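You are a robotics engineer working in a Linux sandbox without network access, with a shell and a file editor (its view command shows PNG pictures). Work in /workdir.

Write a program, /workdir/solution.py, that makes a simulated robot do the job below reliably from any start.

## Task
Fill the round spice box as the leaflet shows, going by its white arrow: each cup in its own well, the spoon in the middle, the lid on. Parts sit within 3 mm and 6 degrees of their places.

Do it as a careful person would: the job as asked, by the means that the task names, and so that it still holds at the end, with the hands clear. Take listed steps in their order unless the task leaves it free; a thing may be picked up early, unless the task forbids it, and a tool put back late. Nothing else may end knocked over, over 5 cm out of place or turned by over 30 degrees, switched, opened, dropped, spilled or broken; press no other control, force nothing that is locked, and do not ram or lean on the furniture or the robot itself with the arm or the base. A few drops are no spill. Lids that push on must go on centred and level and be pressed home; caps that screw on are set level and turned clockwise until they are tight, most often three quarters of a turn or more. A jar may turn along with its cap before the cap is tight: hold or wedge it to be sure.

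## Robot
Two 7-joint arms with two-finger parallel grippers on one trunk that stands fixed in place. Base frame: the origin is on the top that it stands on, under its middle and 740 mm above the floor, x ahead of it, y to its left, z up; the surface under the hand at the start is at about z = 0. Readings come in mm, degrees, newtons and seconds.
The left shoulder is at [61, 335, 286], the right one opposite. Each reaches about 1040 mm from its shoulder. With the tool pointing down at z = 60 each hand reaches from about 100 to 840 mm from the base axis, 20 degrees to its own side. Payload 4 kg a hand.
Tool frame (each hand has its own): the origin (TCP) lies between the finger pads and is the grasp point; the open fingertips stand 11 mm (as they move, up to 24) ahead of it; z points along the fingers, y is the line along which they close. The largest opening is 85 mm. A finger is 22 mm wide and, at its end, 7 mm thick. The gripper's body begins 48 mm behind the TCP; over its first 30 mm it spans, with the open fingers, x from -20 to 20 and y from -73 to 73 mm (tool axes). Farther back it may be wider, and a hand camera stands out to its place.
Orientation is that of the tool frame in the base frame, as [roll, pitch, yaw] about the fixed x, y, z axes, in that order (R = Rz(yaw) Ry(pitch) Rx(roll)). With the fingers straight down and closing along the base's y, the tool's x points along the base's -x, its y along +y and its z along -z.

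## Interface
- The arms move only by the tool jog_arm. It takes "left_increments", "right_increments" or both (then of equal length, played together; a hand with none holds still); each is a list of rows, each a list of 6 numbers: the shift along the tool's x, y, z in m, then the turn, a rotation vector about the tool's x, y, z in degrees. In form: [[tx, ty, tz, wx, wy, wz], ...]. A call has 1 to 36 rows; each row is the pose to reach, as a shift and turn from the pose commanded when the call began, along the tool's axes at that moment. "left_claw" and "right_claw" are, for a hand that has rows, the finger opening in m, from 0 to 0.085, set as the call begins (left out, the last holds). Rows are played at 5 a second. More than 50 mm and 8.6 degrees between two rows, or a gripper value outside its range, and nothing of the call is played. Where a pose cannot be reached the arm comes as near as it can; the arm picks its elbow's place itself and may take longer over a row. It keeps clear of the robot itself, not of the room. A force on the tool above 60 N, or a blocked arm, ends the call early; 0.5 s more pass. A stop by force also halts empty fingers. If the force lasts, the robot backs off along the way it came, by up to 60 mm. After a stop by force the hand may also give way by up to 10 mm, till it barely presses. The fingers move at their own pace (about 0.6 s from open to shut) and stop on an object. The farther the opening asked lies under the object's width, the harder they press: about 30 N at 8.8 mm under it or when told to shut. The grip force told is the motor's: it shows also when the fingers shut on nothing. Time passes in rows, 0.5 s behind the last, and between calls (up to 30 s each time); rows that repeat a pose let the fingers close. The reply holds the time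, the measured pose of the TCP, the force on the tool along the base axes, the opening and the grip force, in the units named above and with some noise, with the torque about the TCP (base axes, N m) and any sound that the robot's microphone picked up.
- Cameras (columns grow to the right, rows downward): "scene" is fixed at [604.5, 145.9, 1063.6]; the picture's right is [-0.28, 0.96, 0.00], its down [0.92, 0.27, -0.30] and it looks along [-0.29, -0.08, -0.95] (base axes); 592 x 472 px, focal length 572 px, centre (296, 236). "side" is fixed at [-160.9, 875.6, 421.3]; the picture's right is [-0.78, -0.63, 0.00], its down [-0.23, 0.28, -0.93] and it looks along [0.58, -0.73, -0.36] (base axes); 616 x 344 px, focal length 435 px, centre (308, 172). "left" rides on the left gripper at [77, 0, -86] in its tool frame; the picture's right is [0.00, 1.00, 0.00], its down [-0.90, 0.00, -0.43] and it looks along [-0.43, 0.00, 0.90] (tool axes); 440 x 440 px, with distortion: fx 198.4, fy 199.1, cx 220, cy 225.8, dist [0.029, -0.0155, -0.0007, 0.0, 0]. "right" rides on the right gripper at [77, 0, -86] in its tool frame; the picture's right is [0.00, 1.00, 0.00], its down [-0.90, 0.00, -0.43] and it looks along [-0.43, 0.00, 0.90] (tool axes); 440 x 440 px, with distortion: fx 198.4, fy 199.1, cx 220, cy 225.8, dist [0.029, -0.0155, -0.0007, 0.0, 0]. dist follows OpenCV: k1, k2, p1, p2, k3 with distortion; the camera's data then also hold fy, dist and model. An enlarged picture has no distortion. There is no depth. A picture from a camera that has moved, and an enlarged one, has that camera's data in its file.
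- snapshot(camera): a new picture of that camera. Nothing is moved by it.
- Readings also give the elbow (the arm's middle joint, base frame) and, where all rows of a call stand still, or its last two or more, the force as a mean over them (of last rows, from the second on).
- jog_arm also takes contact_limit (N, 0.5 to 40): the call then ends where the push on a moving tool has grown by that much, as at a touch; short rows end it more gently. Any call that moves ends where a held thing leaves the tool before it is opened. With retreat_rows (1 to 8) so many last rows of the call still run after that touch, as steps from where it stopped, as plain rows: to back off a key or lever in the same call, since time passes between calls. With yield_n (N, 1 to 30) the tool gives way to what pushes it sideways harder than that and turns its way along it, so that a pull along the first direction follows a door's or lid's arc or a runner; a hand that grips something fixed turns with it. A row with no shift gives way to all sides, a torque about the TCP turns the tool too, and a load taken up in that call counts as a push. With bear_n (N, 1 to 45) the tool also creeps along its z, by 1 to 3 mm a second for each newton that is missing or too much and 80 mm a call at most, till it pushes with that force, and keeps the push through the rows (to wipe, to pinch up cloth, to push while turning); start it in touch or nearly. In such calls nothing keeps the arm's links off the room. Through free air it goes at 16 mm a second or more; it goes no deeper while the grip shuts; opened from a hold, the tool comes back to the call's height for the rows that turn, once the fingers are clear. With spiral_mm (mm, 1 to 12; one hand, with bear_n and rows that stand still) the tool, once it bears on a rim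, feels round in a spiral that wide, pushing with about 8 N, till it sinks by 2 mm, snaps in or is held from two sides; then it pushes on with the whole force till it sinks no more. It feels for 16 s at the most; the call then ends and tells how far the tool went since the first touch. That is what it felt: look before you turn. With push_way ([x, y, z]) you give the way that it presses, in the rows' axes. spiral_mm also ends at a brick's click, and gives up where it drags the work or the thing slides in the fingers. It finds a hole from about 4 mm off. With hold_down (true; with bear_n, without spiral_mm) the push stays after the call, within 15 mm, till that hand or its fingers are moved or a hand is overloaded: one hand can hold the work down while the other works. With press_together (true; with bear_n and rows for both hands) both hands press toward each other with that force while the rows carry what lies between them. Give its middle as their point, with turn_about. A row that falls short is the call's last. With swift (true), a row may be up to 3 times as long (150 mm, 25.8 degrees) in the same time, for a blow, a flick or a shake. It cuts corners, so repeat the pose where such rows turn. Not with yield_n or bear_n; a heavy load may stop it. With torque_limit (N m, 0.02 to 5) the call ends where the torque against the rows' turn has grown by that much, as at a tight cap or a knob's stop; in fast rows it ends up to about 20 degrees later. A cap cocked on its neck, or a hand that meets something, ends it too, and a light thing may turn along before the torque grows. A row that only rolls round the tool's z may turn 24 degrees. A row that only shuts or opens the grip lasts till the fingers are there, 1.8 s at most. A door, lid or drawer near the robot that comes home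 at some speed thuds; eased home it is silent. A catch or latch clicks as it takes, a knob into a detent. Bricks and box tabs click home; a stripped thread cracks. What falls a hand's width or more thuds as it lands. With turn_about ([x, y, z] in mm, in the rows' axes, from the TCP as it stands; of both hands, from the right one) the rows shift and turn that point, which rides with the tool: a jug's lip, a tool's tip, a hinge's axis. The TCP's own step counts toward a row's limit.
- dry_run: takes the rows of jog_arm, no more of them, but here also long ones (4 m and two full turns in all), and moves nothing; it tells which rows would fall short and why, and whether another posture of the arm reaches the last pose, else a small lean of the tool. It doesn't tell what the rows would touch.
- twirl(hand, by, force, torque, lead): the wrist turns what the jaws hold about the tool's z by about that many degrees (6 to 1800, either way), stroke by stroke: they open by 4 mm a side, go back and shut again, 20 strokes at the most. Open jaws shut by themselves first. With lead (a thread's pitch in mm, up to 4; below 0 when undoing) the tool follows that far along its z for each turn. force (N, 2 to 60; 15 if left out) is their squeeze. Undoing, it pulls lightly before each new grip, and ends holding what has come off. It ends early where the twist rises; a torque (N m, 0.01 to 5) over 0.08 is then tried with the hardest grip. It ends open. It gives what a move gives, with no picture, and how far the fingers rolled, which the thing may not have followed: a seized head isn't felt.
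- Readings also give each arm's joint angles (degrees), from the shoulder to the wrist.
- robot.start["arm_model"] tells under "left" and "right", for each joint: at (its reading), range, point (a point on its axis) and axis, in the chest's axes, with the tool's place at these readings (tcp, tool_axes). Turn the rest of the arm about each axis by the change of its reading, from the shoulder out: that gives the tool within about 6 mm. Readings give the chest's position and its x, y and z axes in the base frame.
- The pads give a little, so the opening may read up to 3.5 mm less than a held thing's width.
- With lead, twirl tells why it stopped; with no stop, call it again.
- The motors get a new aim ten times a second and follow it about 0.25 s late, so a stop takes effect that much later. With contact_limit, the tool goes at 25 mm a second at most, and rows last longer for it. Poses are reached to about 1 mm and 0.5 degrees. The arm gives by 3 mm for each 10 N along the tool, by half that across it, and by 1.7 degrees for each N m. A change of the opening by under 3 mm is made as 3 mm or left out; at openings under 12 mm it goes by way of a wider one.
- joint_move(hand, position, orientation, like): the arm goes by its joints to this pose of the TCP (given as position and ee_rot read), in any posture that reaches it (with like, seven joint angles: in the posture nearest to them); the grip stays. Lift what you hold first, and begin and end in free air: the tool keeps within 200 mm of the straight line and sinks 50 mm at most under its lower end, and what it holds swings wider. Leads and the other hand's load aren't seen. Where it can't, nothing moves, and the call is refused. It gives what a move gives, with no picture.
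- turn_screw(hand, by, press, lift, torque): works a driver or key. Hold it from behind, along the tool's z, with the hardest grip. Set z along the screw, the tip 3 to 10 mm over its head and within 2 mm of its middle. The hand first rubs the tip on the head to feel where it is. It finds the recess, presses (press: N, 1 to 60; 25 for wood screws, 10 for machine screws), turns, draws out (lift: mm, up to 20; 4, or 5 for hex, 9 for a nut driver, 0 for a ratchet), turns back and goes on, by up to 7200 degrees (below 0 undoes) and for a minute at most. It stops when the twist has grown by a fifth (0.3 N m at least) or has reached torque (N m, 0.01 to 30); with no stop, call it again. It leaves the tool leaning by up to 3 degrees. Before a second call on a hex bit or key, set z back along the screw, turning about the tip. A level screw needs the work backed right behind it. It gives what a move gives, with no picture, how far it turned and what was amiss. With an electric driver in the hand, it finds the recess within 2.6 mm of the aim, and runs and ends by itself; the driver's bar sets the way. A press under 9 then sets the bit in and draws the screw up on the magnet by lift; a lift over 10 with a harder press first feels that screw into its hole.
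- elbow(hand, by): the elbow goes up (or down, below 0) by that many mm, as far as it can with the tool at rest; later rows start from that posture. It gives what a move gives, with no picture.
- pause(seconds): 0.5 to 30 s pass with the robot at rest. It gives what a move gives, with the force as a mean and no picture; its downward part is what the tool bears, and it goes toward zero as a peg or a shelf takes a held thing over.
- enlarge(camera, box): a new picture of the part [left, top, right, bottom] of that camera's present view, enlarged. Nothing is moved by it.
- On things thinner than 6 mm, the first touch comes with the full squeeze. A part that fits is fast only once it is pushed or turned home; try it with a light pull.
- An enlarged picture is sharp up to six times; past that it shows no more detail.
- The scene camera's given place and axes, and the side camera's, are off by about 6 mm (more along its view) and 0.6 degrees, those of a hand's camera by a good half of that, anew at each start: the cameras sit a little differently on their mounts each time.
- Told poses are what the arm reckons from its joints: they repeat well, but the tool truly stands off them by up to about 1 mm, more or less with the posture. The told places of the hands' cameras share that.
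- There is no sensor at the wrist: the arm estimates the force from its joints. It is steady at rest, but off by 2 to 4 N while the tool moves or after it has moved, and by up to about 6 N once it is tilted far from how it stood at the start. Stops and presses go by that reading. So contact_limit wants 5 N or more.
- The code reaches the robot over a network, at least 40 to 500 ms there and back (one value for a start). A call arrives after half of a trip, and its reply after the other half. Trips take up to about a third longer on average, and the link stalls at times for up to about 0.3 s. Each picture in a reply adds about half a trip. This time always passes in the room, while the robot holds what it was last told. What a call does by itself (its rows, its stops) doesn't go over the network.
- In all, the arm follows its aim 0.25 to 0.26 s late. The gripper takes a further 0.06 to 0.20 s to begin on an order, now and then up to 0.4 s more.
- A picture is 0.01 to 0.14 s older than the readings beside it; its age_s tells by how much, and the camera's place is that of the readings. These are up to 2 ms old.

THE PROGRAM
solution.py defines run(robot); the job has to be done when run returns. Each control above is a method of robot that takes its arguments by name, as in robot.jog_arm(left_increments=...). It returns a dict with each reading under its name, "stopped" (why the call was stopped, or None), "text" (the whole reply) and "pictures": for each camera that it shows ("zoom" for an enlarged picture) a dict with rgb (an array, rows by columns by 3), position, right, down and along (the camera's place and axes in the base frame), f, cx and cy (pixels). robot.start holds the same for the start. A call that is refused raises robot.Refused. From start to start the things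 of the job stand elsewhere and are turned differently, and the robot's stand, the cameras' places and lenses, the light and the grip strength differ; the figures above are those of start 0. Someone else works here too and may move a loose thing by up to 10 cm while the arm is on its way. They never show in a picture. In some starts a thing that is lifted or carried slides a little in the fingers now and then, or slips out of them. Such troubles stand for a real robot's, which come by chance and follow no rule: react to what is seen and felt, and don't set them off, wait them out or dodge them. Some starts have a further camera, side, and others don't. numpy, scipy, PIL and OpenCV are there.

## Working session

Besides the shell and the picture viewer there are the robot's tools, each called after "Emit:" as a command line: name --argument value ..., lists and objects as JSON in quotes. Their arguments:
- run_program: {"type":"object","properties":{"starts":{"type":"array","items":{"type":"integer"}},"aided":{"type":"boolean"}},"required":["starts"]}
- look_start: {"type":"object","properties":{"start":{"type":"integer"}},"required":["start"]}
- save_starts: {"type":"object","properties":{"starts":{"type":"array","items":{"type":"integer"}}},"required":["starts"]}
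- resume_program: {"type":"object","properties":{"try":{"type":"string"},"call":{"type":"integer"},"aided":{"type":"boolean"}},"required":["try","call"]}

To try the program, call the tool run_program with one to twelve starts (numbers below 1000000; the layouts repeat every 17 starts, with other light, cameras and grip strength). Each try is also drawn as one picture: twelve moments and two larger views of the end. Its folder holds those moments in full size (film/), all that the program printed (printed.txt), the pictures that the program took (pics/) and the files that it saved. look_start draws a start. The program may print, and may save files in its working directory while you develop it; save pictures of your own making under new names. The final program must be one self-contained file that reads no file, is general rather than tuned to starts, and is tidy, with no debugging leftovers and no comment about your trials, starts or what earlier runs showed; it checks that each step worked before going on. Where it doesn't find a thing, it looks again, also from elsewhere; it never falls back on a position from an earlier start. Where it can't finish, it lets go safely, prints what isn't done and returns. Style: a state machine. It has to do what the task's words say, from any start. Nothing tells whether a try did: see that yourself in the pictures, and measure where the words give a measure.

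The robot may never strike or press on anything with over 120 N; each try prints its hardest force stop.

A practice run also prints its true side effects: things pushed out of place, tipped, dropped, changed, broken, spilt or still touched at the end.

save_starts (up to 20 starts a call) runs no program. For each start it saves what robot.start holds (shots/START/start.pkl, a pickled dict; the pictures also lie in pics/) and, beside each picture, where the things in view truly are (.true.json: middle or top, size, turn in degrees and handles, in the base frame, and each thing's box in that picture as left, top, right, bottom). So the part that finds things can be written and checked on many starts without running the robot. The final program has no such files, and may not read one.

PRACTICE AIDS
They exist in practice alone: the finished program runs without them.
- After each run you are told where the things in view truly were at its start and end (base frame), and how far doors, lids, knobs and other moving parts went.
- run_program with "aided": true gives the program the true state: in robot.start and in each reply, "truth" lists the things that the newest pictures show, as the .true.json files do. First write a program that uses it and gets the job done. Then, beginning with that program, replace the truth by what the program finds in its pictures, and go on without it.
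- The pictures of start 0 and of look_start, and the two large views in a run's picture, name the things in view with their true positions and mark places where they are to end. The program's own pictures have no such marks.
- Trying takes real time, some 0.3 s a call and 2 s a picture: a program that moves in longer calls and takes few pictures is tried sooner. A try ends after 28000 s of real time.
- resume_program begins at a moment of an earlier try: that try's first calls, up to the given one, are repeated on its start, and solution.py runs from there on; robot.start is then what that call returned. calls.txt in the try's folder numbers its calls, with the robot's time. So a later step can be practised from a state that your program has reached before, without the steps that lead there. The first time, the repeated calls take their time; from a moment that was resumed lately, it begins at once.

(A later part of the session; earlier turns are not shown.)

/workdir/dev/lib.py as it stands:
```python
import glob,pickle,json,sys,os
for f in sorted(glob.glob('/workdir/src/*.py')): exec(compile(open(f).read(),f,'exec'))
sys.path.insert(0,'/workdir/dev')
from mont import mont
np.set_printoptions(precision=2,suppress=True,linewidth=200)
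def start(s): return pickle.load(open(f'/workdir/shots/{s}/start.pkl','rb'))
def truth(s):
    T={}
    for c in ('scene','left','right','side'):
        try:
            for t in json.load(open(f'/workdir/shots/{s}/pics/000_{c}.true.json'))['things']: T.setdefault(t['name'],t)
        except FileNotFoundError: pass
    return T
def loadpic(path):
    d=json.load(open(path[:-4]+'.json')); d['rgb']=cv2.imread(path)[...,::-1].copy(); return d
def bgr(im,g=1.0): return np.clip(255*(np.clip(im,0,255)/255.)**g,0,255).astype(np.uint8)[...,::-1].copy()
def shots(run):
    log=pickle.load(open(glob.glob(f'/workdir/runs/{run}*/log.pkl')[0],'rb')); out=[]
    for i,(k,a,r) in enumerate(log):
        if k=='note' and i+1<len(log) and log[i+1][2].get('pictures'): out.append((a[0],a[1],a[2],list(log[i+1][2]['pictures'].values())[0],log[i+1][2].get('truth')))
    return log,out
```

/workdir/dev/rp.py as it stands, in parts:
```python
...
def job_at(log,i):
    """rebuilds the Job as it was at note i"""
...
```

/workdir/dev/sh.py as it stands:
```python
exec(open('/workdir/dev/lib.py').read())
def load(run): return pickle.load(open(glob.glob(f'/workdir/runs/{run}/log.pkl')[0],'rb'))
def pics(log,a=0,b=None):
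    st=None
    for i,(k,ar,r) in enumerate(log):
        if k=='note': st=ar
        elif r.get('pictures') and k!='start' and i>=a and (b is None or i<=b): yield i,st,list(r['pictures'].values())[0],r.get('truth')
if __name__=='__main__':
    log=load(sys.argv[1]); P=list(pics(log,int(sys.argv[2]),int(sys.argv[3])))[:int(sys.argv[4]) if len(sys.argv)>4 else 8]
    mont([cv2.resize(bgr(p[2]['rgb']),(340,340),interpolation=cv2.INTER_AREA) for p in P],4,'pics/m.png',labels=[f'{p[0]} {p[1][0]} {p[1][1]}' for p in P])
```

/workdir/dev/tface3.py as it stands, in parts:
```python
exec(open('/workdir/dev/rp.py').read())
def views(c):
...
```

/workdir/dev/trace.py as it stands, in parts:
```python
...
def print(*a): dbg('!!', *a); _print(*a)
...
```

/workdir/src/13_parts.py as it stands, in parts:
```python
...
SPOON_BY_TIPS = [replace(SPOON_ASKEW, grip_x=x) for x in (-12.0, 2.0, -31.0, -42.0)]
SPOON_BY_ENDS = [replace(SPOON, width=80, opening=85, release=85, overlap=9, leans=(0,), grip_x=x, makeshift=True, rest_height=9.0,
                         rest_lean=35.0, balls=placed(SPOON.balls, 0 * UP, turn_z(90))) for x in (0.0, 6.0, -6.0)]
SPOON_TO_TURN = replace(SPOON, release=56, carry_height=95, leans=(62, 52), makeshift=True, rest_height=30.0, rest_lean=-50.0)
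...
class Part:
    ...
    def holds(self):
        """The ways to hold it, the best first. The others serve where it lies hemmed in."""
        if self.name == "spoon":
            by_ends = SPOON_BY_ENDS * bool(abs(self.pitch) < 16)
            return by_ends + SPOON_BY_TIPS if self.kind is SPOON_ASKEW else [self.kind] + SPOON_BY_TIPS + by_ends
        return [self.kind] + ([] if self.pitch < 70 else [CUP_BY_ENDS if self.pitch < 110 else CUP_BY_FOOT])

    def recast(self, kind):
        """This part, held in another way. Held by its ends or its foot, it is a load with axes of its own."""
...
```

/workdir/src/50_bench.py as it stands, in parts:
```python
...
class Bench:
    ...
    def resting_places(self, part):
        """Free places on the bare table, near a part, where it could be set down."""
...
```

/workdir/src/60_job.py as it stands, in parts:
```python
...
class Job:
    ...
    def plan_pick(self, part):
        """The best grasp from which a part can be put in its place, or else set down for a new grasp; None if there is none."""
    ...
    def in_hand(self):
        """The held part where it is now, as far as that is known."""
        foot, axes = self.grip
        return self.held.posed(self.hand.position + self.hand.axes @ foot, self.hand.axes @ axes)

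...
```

```bash
cd /workdir && cat src/14_plan.py src/50_bench.py
```

```text
# ---------------------------------------------------------------- motion planning

def spread(start, end, count):
    """Evenly spaced steps from start to end, along a new next-to-last axis."""
    return start[..., None, :] + np.linspace(0, 1, count)[:, None] * (end - start)[..., None, :]


def through(corners, count):
    """Steps along straight pieces through the corners (next-to-last axis), the first corner left out."""
    steps = spread(corners[..., :-1, :], corners[..., 1:, :], count + 1)[..., 1:, :]
    return steps.reshape(corners.shape[:-2] + (-1, corners.shape[-1]))


def pose_axes(pose):
    """A pose is (x, y, z, yaw, lean)."""
    return tool_axes(pose[..., 3], pose[..., 4])


def shifted(pose, shift):
    return pose + np.concatenate([shift, np.zeros(np.shape(shift)[:-1] + (2,))], -1)


class Planner:
    """Finds clear postures and paths for one arm among given obstacles."""

    def __init__(self, arm, obstacles):
        self.arm, self.obstacles = arm, obstacles
        self.random = np.random.default_rng()

    def hand_cost(self, poses, width):
        """Crowding of the hand alone along paths of poses."""
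        balls = placed(np.concatenate(hand_parts(width)), poses[..., :3], pose_axes(poses))
        return crowding(gaps(self.obstacles + [column(self.arm.base, 54, 230)], balls).min(-2))

    def arm_cost(self, joints, width, load=None):
        """Crowding of the arm, with the hand's load, along paths of postures, and nearness to the joint limits."""
        tcp, tool, points, _ = self.arm.forward(joints)
        hand, links = placed(np.concatenate(hand_parts(width)), tcp, tool), link_balls(points)
        if load is not None:
            hand = np.concatenate([hand, placed(load, tcp, tool)], -2)
        outer = np.concatenate([hand, links[..., 9:, :]], -2)
        upper = links[..., None, :4, :]
        own = (length(outer[..., -15:, None, :3] - upper[..., :3]) - outer[..., -15:, None, 3] - upper[..., 3]).min((-1, -2))
        gap = np.concatenate([gaps(self.obstacles, np.concatenate([links[..., 1:, :], hand], -2)),
                              gaps([column(self.arm.base, 54, 230), rod(*self.arm.points[[1, 1]], 70)], outer),
                              own[..., None]], -1)
        slack = self.arm.slack(joints).min(-1)
        return crowding(gap.min(-2)) + crowding(slack[..., None] - 3)

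    def postures(self, poses, width):
        """For each usable way to hold each pose: the pose's index, the joint angles and a cost."""
        index, swivel, flip = (a.ravel() for a in np.meshgrid(np.arange(len(poses)), (0, -20, 20, -45, 45), (1, -1)))
        joints, miss = self.arm.posture(poses[index, :3], pose_axes(poses[index]), swivel, flip)
        usable = (miss < 0.5) & (self.arm.slack(joints) > 4) & (np.abs(joints[:, 3]) > 22)
        index, swivel, joints = index[usable], swivel[usable], joints[usable]
        if not len(index):
            return index, joints, np.zeros(0)
        cost = self.arm_cost(joints[:, None], width) + 0.15 * np.abs(swivel) + 10 * np.exp(-np.abs(joints[:, 5]) / 12)
        order = np.argsort(cost)[:np.sum(cost < BLOCKED)]
        return index[order], joints[order], cost[order]

    def track(self, joints, poses):
        """The postures that the arm takes along paths of poses, and a cost for falling short or whipping round."""
        taken, worst, axes = [joints], 0, pose_axes(poses)
        for k in range(poses.shape[-2]):
            joints, miss = self.arm.follow(joints, poses[..., k, :3], axes[..., k, :, :])
            worst = np.maximum(worst, miss)
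            taken.append(joints)
        taken = np.stack(taken, -2)
        travel = np.abs(np.diff(taken, axis=-2))
        stretched = np.abs(taken[..., 3]).min(-1) < 18
        whipping = np.maximum(travel[..., :6].max((-1, -2)) - 12, 0)
        return taken, BLOCKED * ((worst > 2.0) | stretched) + 0.03 * travel.sum((-1, -2)) + 4 * whipping

    def search(self, start, end, scatter, cost_of, good=60.0):
        """Corners of the cheapest path found from start to end: straight if that is good, else by two detour points."""
        best = spread(start, end, 4)
        best_cost = cost_of(best[None])[0]
        if best_cost < good:
            return best[[0, 3]], best_cost
        for scale in (0.5, 1.0, 1.5, 1.0, 0.6, 1.5, 1.0, 0.5):
            tries = np.repeat(best[None], 90, 0)
            noise = self.random.normal(size=(90, 3, len(start))) * scatter * scale * self.random.random((90, 1, 1))
            tries[:, 1:3] += noise[:, :2] + noise[:, 2:]
            costs = cost_of(tries)
            if costs.min() < best_cost:
                best, best_cost = tries[costs.argmin()], costs.min()
            if best_cost < 2 * good:
                break
        return best, best_cost

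    def joint_path(self, start, end, width):
        """Postures to pass through with the empty hand, or None."""
        ends = self.arm_cost(np.array([start, end])[:, None], width)

        def cost_of(corners):
            steps = through(corners, 10)
            if ends[0] >= BLOCKED:
                steps = steps[:, 4:]
            return self.arm_cost(steps, width) - ends[ends < BLOCKED].sum() + 0.02 * np.abs(np.diff(corners, axis=1)).sum((1, 2))

        corners, cost = self.search(start, end, np.array([25, 20, 20, 20, 15, 20, 15.0]), cost_of, good=25.0)
        return corners[1:] if cost + ends[ends < BLOCKED].sum() < BLOCKED else None

    def carry_cost(self, joints, corners, part, drop, steps=24):
        """Cost of carrying a part through the corners and of lowering it by `drop` at the last one."""
        taken, cost = self.track(joints, through(corners, steps // (corners.shape[1] - 1)))
        cost = cost + self.arm_cost(taken[:, 1:], part.kind.width, part.kind.load(corners[0, 0, 4]))
        last = corners[:, -1]
        taken, lowering = self.track(taken[:, -1], spread(last, shifted(last, -drop * UP), 4)[:, 1:])
        return cost + lowering + self.arm_cost(taken, part.kind.release)

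    def carry(self, joints, starts, costs, part, goal):
        """The best way to bring a part over its goal from any of the lifted starts: index, corners and cost.

        A spoon that lies on its side or face down is tipped on the way, so far that it will fall over when it is let go.
        """
        kind, lean = part.kind, part.kind.rest_lean or starts[0, 4]
        drop, any_yaw = kind.carry_height - goal.foot[2], kind.round or kind.rest_lean
        if any_yaw:
            yaws = np.arange(0.0, 360.0, 12.0)
        else:
            yaws = np.unique(np.round(wrapped(starts[:, 3] + goal.yaw - part.yaw), 2))
        ends = goal.grasps(yaws, lean)
        end_costs = self.hand_cost(spread(ends, shifted(ends, drop * UP), 3), kind.release)
        reached = np.isin(np.arange(len(ends)), self.postures(ends, kind.release)[0])
        pairs = []
        for i, start in enumerate(starts):
            swing = wrapped(bearing(goal.foot - self.arm.base) - bearing(start[:3] - self.arm.base))
            for j in np.flatnonzero(reached & (end_costs < BLOCKED)):
                if any_yaw or abs(wrapped(yaws[j] - start[3] - goal.yaw + part.yaw)) < 0.1:
                    for roll in wrapped(yaws[j] - start[3] - swing) + np.array([-360, 0, 360]):
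                        if abs(roll) < 300:
                            pairs.append((costs[i] + end_costs[j] + 0.06 * abs(roll), i, j, start[3] + swing + roll))
        if not pairs:
            return 0, None, np.inf
        pairs = np.array(sorted(pairs))
        pairs = pairs[np.unique(np.linspace(0, 1, 130) ** 2.5 * (len(pairs) - 1) // 1 + np.arange(130)).astype(int) % len(pairs)]
        index = pairs[:, 1].astype(int)
        ends = shifted(ends[pairs[:, 2].astype(int)], drop * UP)
        ends[:, 3] = pairs[:, 3]
        corners = np.stack([starts[index], ends], 1)
        totals = costs[index] + self.carry_cost(joints[index], corners, part, drop)
        order = np.argsort(totals)
        best = index[order[0]], corners[order[0]], totals[order[0]]
        for k in order[[0, len(order) // 8, len(order) // 3]] if best[2] >= BLOCKED else ():
            def cost_of(tries):
                tries[..., 2] = np.maximum(tries[..., 2], corners[k, :, 2].min())
                return self.carry_cost(np.repeat(joints[index[k]][None], len(tries), 0), tries, part, drop)

            found, cost = self.search(*corners[k], np.array([70, 70, 60, 30, 0.0]), cost_of, good=80.0)
            if cost + costs[index[k]] < best[2]:
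                best = index[k], found, cost + costs[index[k]]
            if best[2] < BLOCKED:
                break
        return best

    def skirt(self, joints, corners, cost, part, goal, hazard):
        """A way with the same ends that passes over less, if there is one. `hazard` rates the ground under given points."""
        middle, half = corners[[0, -1], :2].mean(0), 200 + length((corners[-1] - corners[0])[:2]) / 2
        ticks = np.arange(-half, half + 10, 5.0)
        ground = hazard(np.stack([*np.meshgrid(middle[0] + ticks, middle[1] + ticks, indexing="ij"), np.zeros((len(ticks),) * 2)], -1))

        def exposure(starts, ends):
            cells = np.clip((spread(starts, ends, 40) - middle + half) / 5 + 0.5, 0, len(ticks) - 1).astype(int)
            return length(ends - starts) * (0.08 + ground[cells[..., 0], cells[..., 1]].mean(-1)) + 4

        best = cost + exposure(corners[:-1, :2], corners[1:, :2]).sum(), corners
        for _ in range(6):
            nodes = np.concatenate([corners[[0, -1], :2], middle + self.random.uniform(-half, half, (160, 2))])
            totals, before = dijkstra(exposure(nodes[:, None], nodes[None]), indices=1, return_predecessors=True)
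            path = [0]
            while path[-1] != 1:
                path.append(before[path[-1]])
            gone = np.cumsum(np.append(0, length(np.diff(nodes[path], axis=0)) + 1e-6))
            way = np.column_stack([nodes[path], corners[0, 2:] + np.outer(gone / gone[-1], (corners[-1] - corners[0])[2:])])
            if totals[0] < best[0]:
                total = totals[0] + self.carry_cost(joints[None], way[None], part, part.kind.carry_height - goal.foot[2], 48)[0]
                best = min(best, (total, way), key=lambda option: option[0])
        return best[1]

    def lengthwise(self, joints, corners, part, goal, sides):
        """A way with the same ends that brings a long part in lengthwise from one of these bearings, if there is one."""
        start, end, ways = corners[0], corners[-1], []
        for side in sides:
            swing = wrapped(2 * (side - goal.yaw)) / 2
            inner = replace(goal, foot=at_height(goal.foot, part.kind.carry_height), yaw=goal.yaw + swing).grasps(end[3:4] + swing, end[4])[0]
            ways.append([start, shifted(inner, (BOX_RADIUS + 40) * heading(side)), inner, end])
        ways = np.array(ways)
        costs = length(ways[:, 1] - start) + self.carry_cost(np.array([joints] * len(ways)), ways, part, part.kind.carry_height - goal.foot[2])
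        return ways[costs.argmin()] if costs.min() < BLOCKED else corners

    def pick(self, part, goal, lean, posture, shunned):
        """The best grasp at this lean, for an arm now in this posture, from which the part can be brought to its goal, or None."""
        kind = part.kind
        grasps = part.grasps(part.grasp_yaws(), lean)
        grasps = grasps[(np.abs(grasps[:, 4]) < 70) & (np.abs(wrapped(grasps[:, 3:4] - np.array(shunned))) > 15).all(1)]
        hovers = shifted(grasps, -kind.hover * pose_axes(grasps)[..., 2])
        crowded = self.hand_cost(spread(hovers, grasps, 4), part.opening) if len(grasps) else np.zeros(0)
        clear = crowded < BLOCKED
        grasps, hovers, crowded = grasps[clear], hovers[clear], crowded[clear]
        index, joints, _ = self.postures(hovers, part.opening) if clear.any() else ((), None, None)
        if not len(index):
            return None
        grasps, hovers, crowded = grasps[index], hovers[index], crowded[index]
        taken, costs = self.track(joints, spread(hovers, grasps, 5)[:, 1:])
        costs = costs + self.arm_cost(taken, part.opening) + 0.7 * part.skew(grasps[:, 3]) ** 2
        costs = costs + 0.1 * np.abs(joints[:, 2]) + 0.03 * np.abs(joints - posture).sum(-1)
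        lifts = np.stack([part.lifts(grasps[:, 3], lean, backward) for backward in (False, True)])
        count = 2 + int(abs(part.pitch) / 10)
        tracks = [self.track(taken[:, -1], through(lift, count)) for lift in lifts]
        resting = gaps(self.obstacles, placed(kind.balls, part.foot, part.axes))
        rising = Planner(self.arm, [obstacle for obstacle, gap in zip(self.obstacles, resting) if gap > 2])
        lifting = np.array([cost + rising.arm_cost(path[:, count:], kind.width, kind.load(lean)) + 10 * backward
                            for backward, (path, cost) in enumerate(tracks)])
        way, rows = lifting.argmin(0), np.arange(len(costs))
        lifts, costs = lifts[way, rows], costs + lifting[way, rows]
        lifted = np.array([path[:, -1] for path, _ in tracks])[way, rows]
        order = np.argsort(costs)
        order = order[costs[order] < BLOCKED]
        order = order[np.sort(np.unique(index[order] * 2 + (joints[order, 5] > 0), return_index=True)[1])][:16]
        if not len(order):
            return None
        best, _, cost = self.carry(lifted[order], lifts[order, -1], costs[order], part, goal)
        k = order[best]
        return Pick(part, lean, joints[k], hovers[k], grasps[k], bool(way[k]), crowded[k], cost) if cost < BLOCKED else None


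# ---------------------------------------------------------------- what is known of the table

SCAN_RADIUS = 140.0


class Bench:
    """The table and the things on it, as last seen."""

    def __init__(self, rig):
        self.rig = rig
        self.box = self.leaflet = None            # each an origin and axes
        self.leaflet_seen_closely = False
        self.wells = self.spoon_turn = None       # as read from the leaflet
        self.loose, self.seated = {}, []
        self.last_places = {}                     # of the parts that were lost
        self.scanned = {}                         # the places scanned for each part that fell
        self.mirages, self.clutter = [], np.zeros((0, 3))
        self.table = np.concatenate([circle(210, 12, centre=hand.arm.base)[0][:, :2] for hand in rig.hands.values()])
        x, y = np.meshgrid(*(np.arange(low, high, 30.0) for low, high in WORK_AREA.T))
        self.cells = np.column_stack([x.ravel(), y.ravel(), np.zeros(x.size)])
        self.times_seen, self.bare = np.zeros(len(self.cells)), np.zeros(len(self.cells), bool)

    def left_to_do(self):
        return [name for name in (*(self.wells or SPICES), "spoon", "lid") if name not in self.seated]

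    def goal(self, name):
        origin, yaw = self.box[0], bearing(self.box[1][:, 0])
        if name == "lid":
            return Part(name, LID, origin + LEDGE_TOP * UP)
        if name == "spoon":
            return Part(name, SPOON, origin + SLOT_FLOOR * UP, yaw + self.spoon_turn)
        return Part(name, CUP, origin + WELL_RING * heading(yaw + WELL_ANGLES[self.wells.index(name)]) + WELL_FLOOR * UP)

    def filled(self):
        return [self.wells.index(name) for name in self.seated if name in SPICES]

    def contents(self):
        """The parts in the box, as obstacles."""
        return [obstacle for name in self.seated for obstacle in self.goal(name).obstacles()]

    def edges(self):
        """The table's outline as rows of outward normal and offset. It takes in all that is known to stand on it."""
        feet = [part.foot for part in self.loose.values()] + [pose[0] for pose in (self.box, self.leaflet) if pose]
        points = np.concatenate([self.table] + [circle(150, 8, centre=foot)[0][:, :2] for foot in feet])
        return ConvexHull(points).equations * (1, 1, -1)

    def on_table(self, points, margin=0.0):
        edges = self.edges()
        return (points[..., :2] @ edges[:, :2].T < edges[:, 2] - margin).all(-1)

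    def unexplained(self, points):
        """Those of the points that lie on the table and away from the box and the loose parts."""
        keep = self.on_table(points)
        for foot, radius in [(part.foot, 150 if part.kind is LID else 70) for part in self.loose.values()] + ([(self.box[0], 160)] if self.box else []):
            keep &= length((points - foot)[:, :2]) > radius
        return points[keep]

    def obstacles(self, but=None):
        """All that an arm has to keep clear of. Beyond the table's edges, except behind the robot, there may be walls."""
        found = [TABLE, *MAST, *self.neighbours(but)] + [wall((x, y, 0), offset) for x, y, offset in self.edges() if x > -0.5]
        found += [column(point, 18, 60) for point in self.unexplained(self.clutter)]
        if self.box:
            found += [column(self.box[0], BOX_RADIUS, LEDGE_TOP), column(self.box[0], PLATEAU_RADIUS, BOX_TOP - 1)]
        if self.leaflet:
            origin, axes = self.leaflet
            return found + [block(origin + SHEET_HEIGHT / 2 * axes[:, 1], axes, (SHEET_WIDTH / 2 + 8, SHEET_HEIGHT / 2 + 5, 12))]
        return found + [block((850, 0, 0), np.eye(3), (500, 1000, 270))]

    def look(self, hand=None, wanted=None, picture=None):
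        """Takes in a wide view and gives the names of the parts that it shows."""
        view = self.rig.survey(hand, picture)
        if not view.useful:
            return []
        if hand:
            hand.table_tone = view.table_tone
        self.note_leaflet(view, hand)
        points = np.concatenate([self.table, table_points(view)])
        self.table = cv2.approxPolyDP(cv2.convexHull(np.float32(points)), 6, True)[:, 0]
        self.note_box(view, hand)
        self.times_seen += view.covers(self.cells)
        around = self.cells[:, None] + np.concatenate([circle(radius, 10)[0] for radius in (20, 45)])
        self.bare = np.where(view.sees(around).all(1), table_like(view.colours(around, view.tones)).all(1), self.bare)
        shown = self.note_parts(view, hand, wanted)
        if not hand:
            self.clutter = self.unexplained(find_clutter(view))
        return shown

    def note_leaflet(self, view, hand):
        if not self.wells or (hand and not self.leaflet_seen_closely):
            found = find_leaflet(view)
            if found and found[2] > 0.45:
                if hand or not self.leaflet:
                    self.leaflet, self.leaflet_seen_closely = found[:2], hand is not None
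                if not self.wells:
                    self.wells, self.spoon_turn = read_panel(view, *found[:2]) or (None, None)
        if self.leaflet:
            corners = np.array([(x * SHEET_WIDTH / 2, y * SHEET_HEIGHT, 0) for x in np.linspace(-1, 1, 5) for y in (0, 0.5, 1)])
            view.blank(np.column_stack([self.leaflet[0] + corners @ self.leaflet[1].T, np.full(len(corners), 4.0)]))

    def note_box(self, view, hand):
        found = find_box(view, self.filled(), self.contents(), self.box)
        if found and found[2] > 0.5:
            if not self.box or length((found[0] - self.box[0])[:2]) > (7 if hand else 45) or length(found[1] - self.box[1]).max() > 0.1:
                self.box = at_height(found[0], 0), found[1]

    def track_box(self, view, obstacles):
        """Measures the box near where it is thought to be; True if it is there."""
        origin, axes, share = fit_box(view, self.filled(), *self.box, np.array([6, 6, 0.5, 0, 0, 3]), (8, 6, 4, 3, 2, 1.5),
                                      obstacles + self.contents(), 40)
        if share > 0.45:
            self.box = at_height(origin, 0), axes
        return share > 0.45

    def credit(self, part):
        """How far a sighting is to be believed at this place."""
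        others = [other.foot for other in self.loose.values() if other.name != part.name and other.kind is CUP]
        if not self.on_table(part.foot) or (part.name == WHITE and any(length(part.foot - foot) < 44 for foot in others)):
            return 0.0
        in_box = self.box and length((part.foot - self.box[0])[:2]) < BOX_RADIUS
        return 0.65 ** (bool(in_box) + sum(name == part.name and length(foot - part.foot) < 25 for name, foot in self.mirages))

    def note_parts(self, view, hand, wanted):
        names = sorted(self.left_to_do(), key=lambda name: name == WHITE)
        found, shown = find_parts(view, names), []
        if wanted in self.last_places:
            found += [option for z in (2.0, 20.0, 38.0) for option in find_parts(view, [wanted], z)]
        for name in names:
            options = sorted(((score * self.credit(part), part) for score, part in found if part.name == name), key=lambda o: -o[0])
            options, known = [part for score, part in options if score > LIKELY], self.loose.get(name)
            near = [part for part in options if known and length((part.foot - known.foot)[:2]) < 45]
            if near or (options and (not known or (view.covers(known.foot) and not (known.share and name in self.scanned)))):
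                shown.append(name)
                stands = near and known.share and (known.pitch or length((near[0].foot - known.foot)[:2]) < 20)
                if not near or (hand and not stands):
                    self.loose[name] = (near or options)[0]
        return shown

    def neighbours(self, name):
        """All other parts, as obstacles."""
        return self.contents() + [obstacle for other, part in self.loose.items() if other != name for obstacle in part.obstacles()]

    def note_fallen(self, name, place, views, table_tone):
        """Seeks a part that has fallen near this place, however it lies, in views from several sides."""
        steps, others = np.arange(-SCAN_RADIUS, SCAN_RADIUS, 4.0), self.neighbours(name)
        spots = place + [(x, y, 0) for x in steps for y in steps if np.hypot(x, y) < SCAN_RADIUS]
        if name == "lid":
            part = find_fallen_lid(views, spots, self.box[0])
        elif name == "spoon":
            part = find_fallen_spoon(views, spots, table_tone, others)
        else:
            middles = (spots[:, None] + np.arange(19, 62, 8)[:, None] * UP).reshape(-1, 3)
            solids = [TABLE, column(self.box[0], BOX_RADIUS, WELL_FLOOR + 4), *others]
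            room = np.min([distance_to(solid, middles) for solid in solids], 0)
            part = find_bare_cup(views, name, middles[(room > 13) & (room < 33)], table_tone, others)
            part = max(part, part.reversed(), key=lambda part: openness(views, part, table_tone, others))
        if part.share > part.kind.least_share:
            self.loose[name] = part

    def hazard(self, points):
        """How bad it is to carry a cup over these points: if it slips there, it may topple off what lies below."""
        def room(obstacles, z):
            return np.min([distance_to(obstacle, at_height(points, z)) for obstacle in obstacles], 0)

        over_part = np.exp(-np.maximum(room([*self.neighbours(None), *MAST], 12) - CUP_RADIUS, 0) / 4)
        over_box = length(points - self.box[0]) < BOX_RADIUS + CUP_RADIUS
        hemmed = (room(self.obstacles()[1:], 70) < 28) | (room(self.obstacles()[1:], 170) < 75) | ~self.on_table(points, 60)
        for hand in self.rig.hands.values():
            hemmed |= length(points - hand.arm.base) < 170
        return over_part + 0.25 * over_box + 3 * hemmed

    def resting_places(self, part):
        """Free places on the bare table, near a part, where it could be set down."""
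        cells = self.cells[self.bare]
        room = np.min([distance_to(obstacle, cells + 10 * UP) for obstacle in self.obstacles(part.name)[1:]], 0)
        for hand in self.rig.hands.values():
            room = np.minimum(room, length(cells - hand.arm.base) - 130)
        room -= length(part.kind.balls[:, :2]).max()
        costs = (length(cells - part.foot) - 4 * np.minimum(room, 110))[room > 55]
        feet = at_height(cells[room > 55][np.argsort(costs)[:25:8]], part.kind.rest_height)
        return [Part(part.name, part.kind, foot, part.yaw) for foot in feet]

    def lose(self, name, place):
        """Forgets where a part is; it was last near this place."""
        self.loose.pop(name, None)
        self.last_places[name] = at_height(place, 0)
        self.times_seen[:] = 0

    def note_fall(self, name, place):
        self.lose(name, place)
        self.scanned[name] = []

    def doubt(self, name):
        """Forgets a sighting that a close look did not bear out."""
        part = self.loose.pop(name)
        self.mirages.append((name, part.foot))
        if part.pitch:
            self.note_fall(name, part.middle)
        elif name not in self.last_places:
            self.lose(name, part.foot)

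    def open_cells(self):
        """Which cells of the table a part can get to."""
        solid = MAST + [column(hand.arm.base, 60, 230) for hand in self.rig.hands.values()]
        if self.leaflet:
            yaw = bearing(self.leaflet[1][:, 1])
            solid.append(block(self.leaflet[0] + 280 * heading(yaw), turn_z(yaw), (300, SHEET_WIDTH / 2 + 60, 300)))
        return self.on_table(self.cells, 30) & np.all([distance_to(obstacle, self.cells + 40 * UP) > 15 for obstacle in solid], 0)

    def next_scan(self, name):
        """Where to scan for a fallen part: first where it fell, then the nearest ground that is neither bare nor scanned."""
        place, done = self.last_places[name], self.scanned[name]
        if done:
            cells = self.cells[self.open_cells() & ~self.bare & (length(self.cells[:, None] - done).min(1) > SCAN_RADIUS - 25)]
            weights = np.exp(-length(cells - place) / 100)
            if len(cells):
                place = cells[((length(cells[:, None] - cells) < SCAN_RADIUS - 25) @ weights).argmax()]
        done.append(place)
        return place

    def likely_places(self, name, random):
        """Points to look at for a thing, drawn by how likely it is to be there and how seldom they were seen."""
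        if name == "leaflet" and self.leaflet:
            return self.leaflet[0] + circle(PANEL_RADIUS + 20, 12, 20.0, PANEL)[0] @ self.leaflet[1].T
        tops, usable = at_height(self.cells, CUP_HEIGHT + 8), self.open_cells()
        known = np.array([part.foot for part in self.loose.values()] or [self.cells[usable].mean(0)])
        weights = 0.02 * np.exp(-length(self.cells[:, None] - known).min(1) / 100)
        if name in self.last_places:
            weights += np.exp(-length(self.cells - self.last_places[name]) / 50)
        weights *= usable * 0.05 ** np.minimum(self.times_seen, 4)
        return tops[random.choice(len(tops), 100, p=weights / weights.sum())]
```

```bash
cd /workdir && cat dev/rp.py dev/trace.py dev/ed.py dev/inj_path.py dev/inj_topple.py
```

```text
exec(open('/workdir/dev/sh.py').read().split("if __name__")[0])
import time
class Fake:
    Refused=Exception
    def __init__(s,st): s.start=st
def replay(log,a=0,b=10**6):
    """yields (index, state note, view, truth, rig) for each picture"""
    rig=Rig(Fake(log[0][2])); st=None
    if a==0:
        for c in ('scene','left','right'): yield 0,None,rig.survey(rig.hands.get(c),log[0][2]['pictures'][c]),log[0][2].get('truth'),rig
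    for i,(k,ar,r) in enumerate(log):
        if k=='note': st=ar
        elif k!='start':
            if 'left_position' in r: rig.readings=r
            if a<=i<=b and k in('snapshot','enlarge'):
                h=rig.hands.get(ar['camera'])
                if h and len(st)>3: h.camera.remount(st[3]['mounts'][h.name])
                yield i,st,(rig.survey(h,r['pictures'][ar['camera']]) if k=='snapshot' else View(r['pictures']['zoom'],h.camera.mount if h else np.zeros(6),h.gripper() if h else ())),r.get('truth'),rig
def job_at(log,i):
    """rebuilds the Job as it was at note i"""
    st=log[i][1]; d=st[3]; j=Job(Fake(log[0][2])); j.rig.readings=d['readings']
    for n,h in j.rig.hands.items(): h.camera.remount(d['mounts'][n]); h.aim=(h.position,h.axes); h.parked=True
    j.bench.__dict__.update({k:v for k,v in d['bench'].items() if k!='rig'})
    un=lambda p: p and Part(p[0],globals()[p[1]],*p[2:])
    j.bench.loose={p[0]:un(p) for p in d['parts']}; j.held=un(d['held']); j.grip=d['grip']; j.shunned=d['shunned']; j.wanted=st[1]; j.hand=j.rig.hands[st[2]]
    return j


# ---- development wrapper
import pickle, sys, time, traceback
np.set_printoptions(precision=1, suppress=True, linewidth=200)
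LOG = []
OUT = open('out.txt', 'w')
_print = print
def dbg(*a): _print(*a, file=OUT, flush=True)
def print(*a): dbg('!!', *a); _print(*a)
class Recorder:
    def __init__(self, robot):
        self._r = robot; self.start = robot.start; self.Refused = robot.Refused
        LOG.append(('start', {}, robot.start))
    def __getattr__(self, name):
        def f(**k):
            r = getattr(self._r, name)(**k)
            LOG.append((name, k, r))
            if name in ('jog_arm', 'joint_move') and r['stopped'] and 'as much as was asked' not in r['stopped']: dbg('   #', len(LOG)-1, name, 'stopped:', r['stopped'])
            return r
        return f
globals().update({f'SPOON_END{i}': k for i, k in enumerate(SPOON_BY_ENDS)})
globals().update({f'SPOON_TIP{i}': k for i, k in enumerate(SPOON_BY_TIPS)})
KINDS = [k for k, v in list(globals().items()) if isinstance(v, Kind)]
def traced(state):
    f = getattr(Job, state.value, None)
    if f is None: return
    def g(self):
        t = time.process_time(); n = len(LOG)
        b = copy(self.bench); b.rig = None
        extra = {k: v for k, v in pickle.loads(pickle.dumps({**b.__dict__, 'loose': {}})).items()} if state in (State.APPROACH, State.CARRY, State.SET_DOWN) else {}
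        pack = lambda p: p and (p.name, [k for k in KINDS if globals()[k] is p.kind][0], p.foot, p.yaw, p.pitch, p.share)
        LOG.append(('note', (state.value, self.wanted, self.hand and self.hand.name, dict(readings=self.rig.readings, box=self.bench.box,
                    loose={k: (p.foot, p.yaw) for k, p in self.bench.loose.items()}, mounts={k: h.camera.mount for k, h in self.rig.hands.items()}, table=self.bench.table, bench=extra,
                    parts=[pack(p) for p in self.bench.loose.values()], held=pack(self.held), grip=self.grip, shunned=list(self.shunned))), {}))
        try: return f(self)
        except Setback: raise
        except Exception:
            dbg('!! EXC', traceback.format_exc()[-700:]); raise
        finally:
            x = ''
            if state is State.APPROACH and self.pick: x = f'{self.pick.grasp} lean {self.pick.lean:.0f} {[k for k in KINDS if globals()[k] is self.pick.part.kind][0]} crowd {self.pick.crowding:.0f} cost {self.pick.cost:.0f}'
            if state is State.INSPECT and self.wanted in self.bench.loose: p = self.bench.loose[self.wanted]; x = f'{p.foot} yaw {p.yaw:.0f} pitch {p.pitch:.0f}'
            if state is State.SCAN and self.wanted in self.bench.loose: p = self.bench.loose[self.wanted]; x = f'middle {p.middle} yaw {p.yaw:.0f} pitch {p.pitch:.0f}'
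            if state is State.SEAT: x = f'{min([np.array(r[self.hand.name + "_position"]) for k, a, r in LOG[n:] if k == "jog_arm"], key=lambda p: p[2]) - self.seat_pose[:3]} w {self.hand.width}'
            if state is State.SURVEY: x = f'wells {self.bench.wells} missing {[n for n in self.bench.left_to_do() if n not in self.bench.loose]}'
            if state is State.CALIBRATE: x = f'{np.round(self.hand.camera.mount, 2).tolist()} {self.bench.box[0]}'
            if state is not State.CHOOSE: dbg(f'{n} t={self.rig.readings["clock"]:.0f} cpu={time.process_time()-t:.1f} {self.wanted} {state.value} {x}')
    setattr(Job, state.value, g)
for s in State: traced(s)
_fit = fit_body
def fit_body(view, shape, origin, axes, *a, **k):
    o, ax, q = _fit(view, shape, origin, axes, *a, **k)
    who = sys._getframe(1).f_code.co_name
    if (who == 'measure' and a[1][0] == 4) or (who == 'fit_box' and sys._getframe(2).f_code.co_name == 'track_box'):
        dbg(f'      {who} at {o} d={o-origin} rot={Rotation.from_matrix(ax @ axes.T).as_rotvec(degrees=True)} share={q:.2f}')
    return o, ax, q
_held = measure_held
def measure_held(view, part, frame):
    o, ax = _held(view, part, frame); dbg(f'      held at {o} d={(o-part.foot)@frame} rot={Rotation.from_matrix(ax @ part.axes.T).as_rotvec(degrees=True)@frame}'); return o, ax
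_ftc, _open = find_bare_cup, openness
def find_bare_cup(*a):
    p = _ftc(*a); dbg(f'      toppled {p.middle} yaw {p.yaw:.0f} pitch {p.pitch:.0f} share {p.share:.2f}'); return p
def openness(v, p, *a):
    q = _open(v, p, *a); dbg(f'      openness yaw {p.yaw:.0f}: {q:.2f}'); return q
def run(robot):
    try:
        if 'inject' in globals(): inject()
        Job(Recorder(robot)).run()
    except Exception:
        print(traceback.format_exc()[-900:])
    finally: pickle.dump(LOG, open('log.pkl', 'wb'))
def sub(p,a,b):
    import glob
    p=glob.glob(f'/workdir/src/{p}*')[0] if p[0].isdigit() else p
    s=open(p).read(); assert s.count(a)==1,(p,a,s.count(a)); open(p,'w').write(s.replace(a,b))

def inject():
    """Lets the spoon go while it moves along its planned way from where it first lay."""
    rng = np.random.default_rng(); done = Counter(); bring = Job.bring; first = {}
    def truth(self):
        r = self.rig.call('snapshot', camera='scene'); r2 = self.rig.call('snapshot', camera=self.hand.name)
        key = {'spoon': 'spice spoon', 'lid': 'clear lid'}.get(self.wanted, self.wanted + ' cup'); box = self.bench.box[0]
        return ' '.join(f"{[round(c) for c in t['centre']]} r {length((t['centre'] - box)[:2]):.0f} tilt {t.get('tilt')}" for t in [t for t in r.get('truth', []) + r2.get('truth', []) if t['name'] == key][-1:])
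    def dropping(self, goals):
        name, hand = self.wanted, self.hand
        if done[name] >= WHICH.get(name, 0) or done['bad'] >= 2 or not self.held.placeable or sys._getframe(1).f_code.co_name != 'carry': return bring(self, goals)
        done[name] += 1
        if name in first and not bring(self, [replace(first[name], foot=at_height(first[name].foot, 50))]): return bring(self, goals)
        first.setdefault(name, self.in_hand())
        def glide(corners, stride=22.0, opening=None):
            del hand.glide
            steps = hand.steps(corners, stride); r = length(steps[:, :2] - self.bench.box[0][:2])
            k = max(np.abs(r - rng.uniform(*SPAN)).argmin() - 2, 1)
            hand.jog(np.concatenate([steps[:k], steps[[k - 1]]]))
            hand.jog(steps[k:k + 5], self.held.kind.release + 8)
            for key in [key for key in self.visits if key[0] == name]: del self.visits[key]
            t = truth(self); done['bad'] += int(t.split()[-1]) > 60
            raise Setback(f'DROP{done[name]} to ' + t)
        hand.glide = glide
        try: return bring(self, goals)
        finally: hand.__dict__.pop('glide', None)
    Job.bring = dropping
    finish = Job.finish
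    def finishing(self):
        self.wanted = 'spoon'; print('end spoon', truth(self)); return finish(self)
    Job.finish = finishing
    release = Job.set_down
    def set_down(self):
        kind = [k for k in KINDS if globals()[k] is self.held.kind][0]; r = release(self); print('set down', kind, truth(self)); return r
    Job.set_down = set_down
WHICH, SPAN = {'spoon': 7}, (30, 90)

def inject():
    """Drops every cup once, half over the edge of another thing."""
    rng = np.random.default_rng(); done = Counter(); bring = Job.bring
    def dropping(self, goals):
        if done[self.wanted] >= 3 or self.held.toppled or self.wanted not in SPICES or False: return bring(self, goals)
        part = self.in_hand(); b = self.bench
        cups = [p.foot for p in b.loose.values() if p.kind is CUP] + [b.goal(n).foot for n in b.seated]
        if self.wanted != WHITE and not done[self.wanted] and rng.random() < SKIP: done[self.wanted] = 9; return bring(self, goals)
        done[self.wanted] += 1
        for _ in range(10):
            spot = cups[rng.integers(len(cups))] + rng.uniform(27, 40) * heading(rng.uniform(0, 360))
            _, corners, cost = self.planner().carry(self.hand.joints[None], self.hand.pose[None], np.zeros(1), part, Part(part.name, CUP, at_height(spot, 50)))
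            if cost < BLOCKED: break
        else: return bring(self, goals)
        self.hand.glide(corners[1:]); self.hand.set_opening(self.held.kind.release)
        r = self.rig.call('snapshot', camera='scene'); r2 = self.rig.call('snapshot', camera=self.hand.name)
        t = [t for t in r.get('truth', []) + r2.get('truth', []) if t['name'] == self.wanted + ' cup'][-1:]
        if t and t[0].get('tilt', 0) > 15: done[self.wanted] = 9
        raise Setback(f'DROP at {np.round(spot[:2])} ' + ' '.join(f"{t['centre']} tilt {t.get('tilt')}" for t in t))
    Job.bring = dropping
LIMIT, SKIP = 8, 0.6
```

```bash
cd /workdir && export OMP_NUM_THREADS=1 && head -20 dev/sh.py && cat > /tmp/t1.py <<'E'
exec(open('/workdir/dev/rp.py').read())
globals().update({f'SPOON_END{i}': k for i, k in enumerate(SPOON_BY_ENDS)})
globals().update({f'SPOON_TIP{i}': k for i, k in enumerate(SPOON_BY_TIPS)})
import pickle
log=pickle.load(open('/workdir/runs/031_start365/log.pkl','rb'))
for i in (509,542):
    j=job_at(log,i); p=j.bench.loose['spoon']
    print(i,[k for k,v in globals().items() if v is p.kind],p.foot,p.yaw, j.hand.name)
    for kind in p.holds()[:2]:
        pk=j.plan_pick(p.recast(kind)); print('  ',[k for k,v in list(globals().items()) if v is kind], pk and (pk.grasp,pk.lean,pk.crowding,pk.cost))
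for i in (488,525):
    j=job_at(log,i)
    places = j.bench.resting_places(j.in_hand())
    for place in places:
        for sw in (0,50,-50):
            t=time.time();pk=j.plan_pick(replace(place,yaw=place.yaw+sw).recast(SPOON_TO_TURN)); print(i,place.foot,place.yaw+sw,pk and (pk.lean,round(pk.crowding),round(pk.cost)),round(time.time()-t,1))
E
python /tmp/t1.py
```

```text
exec(open('/workdir/dev/lib.py').read())
def load(run): return pickle.load(open(glob.glob(f'/workdir/runs/{run}/log.pkl')[0],'rb'))
def pics(log,a=0,b=None):
    st=None
    for i,(k,ar,r) in enumerate(log):
        if k=='note': st=ar
        elif r.get('pictures') and k!='start' and i>=a and (b is None or i<=b): yield i,st,list(r['pictures'].values())[0],r.get('truth')
if __name__=='__main__':
    log=load(sys.argv[1]); P=list(pics(log,int(sys.argv[2]),int(sys.argv[3])))[:int(sys.argv[4]) if len(sys.argv)>4 else 8]
    mont([cv2.resize(bgr(p[2]['rgb']),(340,340),interpolation=cv2.INTER_AREA) for p in P],4,'pics/m.png',labels=[f'{p[0]} {p[1][0]} {p[1][1]}' for p in P])
509 ['SPOON_TO_TURN'] [179.91  68.99  -0.93] 153.23984133509853 left
   ['SPOON_TO_TURN', 'kind'] (array([201.88,  57.91,  27.51, 153.24,  52.  ]), 52, np.float64(45.65269194150156), np.float64(100.6044481265233))
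   ['SPOON_TIP0', 'kind'] (array([190.62,  63.59,  30.07, 333.24,   0.  ]), 0, np.float64(15.85259040798241), np.float64(71.84967932979936))
542 ['SPOON_TO_TURN'] [180.03  69.35  -0.23] 153.34424833275528 left
   ['SPOON_TO_TURN', 'kind'] (array([202.03,  58.31,  28.21, 153.34,  52.  ]), 52, np.float64(41.28343078635114), np.float64(95.5403345212967))
   ['SPOON_TIP0', 'kind'] (array([190.76,  63.96,  30.77, 333.34,   0.  ]), 0, np.float64(14.29844159793893), np.float64(70.44515539659278))
488 [180.  70.   0.] 103.5831776184851 None 0.1
488 [180.  70.   0.] 153.58317761848508 (62, 23, 100) 0.6
488 [180.  70.   0.] 53.583177618485095 None 0.1
488 [ 600. -500.    0.] 103.5831776184851 (52, 17, 78) 0.4
488 [ 600. -500.    0.] 153.58317761848508 (52, 16, 145) 0.7
488 [ 600. -500.    0.] 53.583177618485095 None 0.0
525 [180.  70.   0.] 153.2526847687822 (52, 39, 93) 0.4
525 [180.  70.   0.] 203.2526847687822 (62, 17, 70) 0.4
525 [180.  70.   0.] 103.25268476878219 (62, 22, 107) 0.4
525 [ 600. -500.    0.] 153.2526847687822 None 0.0
525 [ 600. -500.    0.] 203.2526847687822 None 0.0
525 [ 600. -500.    0.] 103.25268476878219 None 0.2
```

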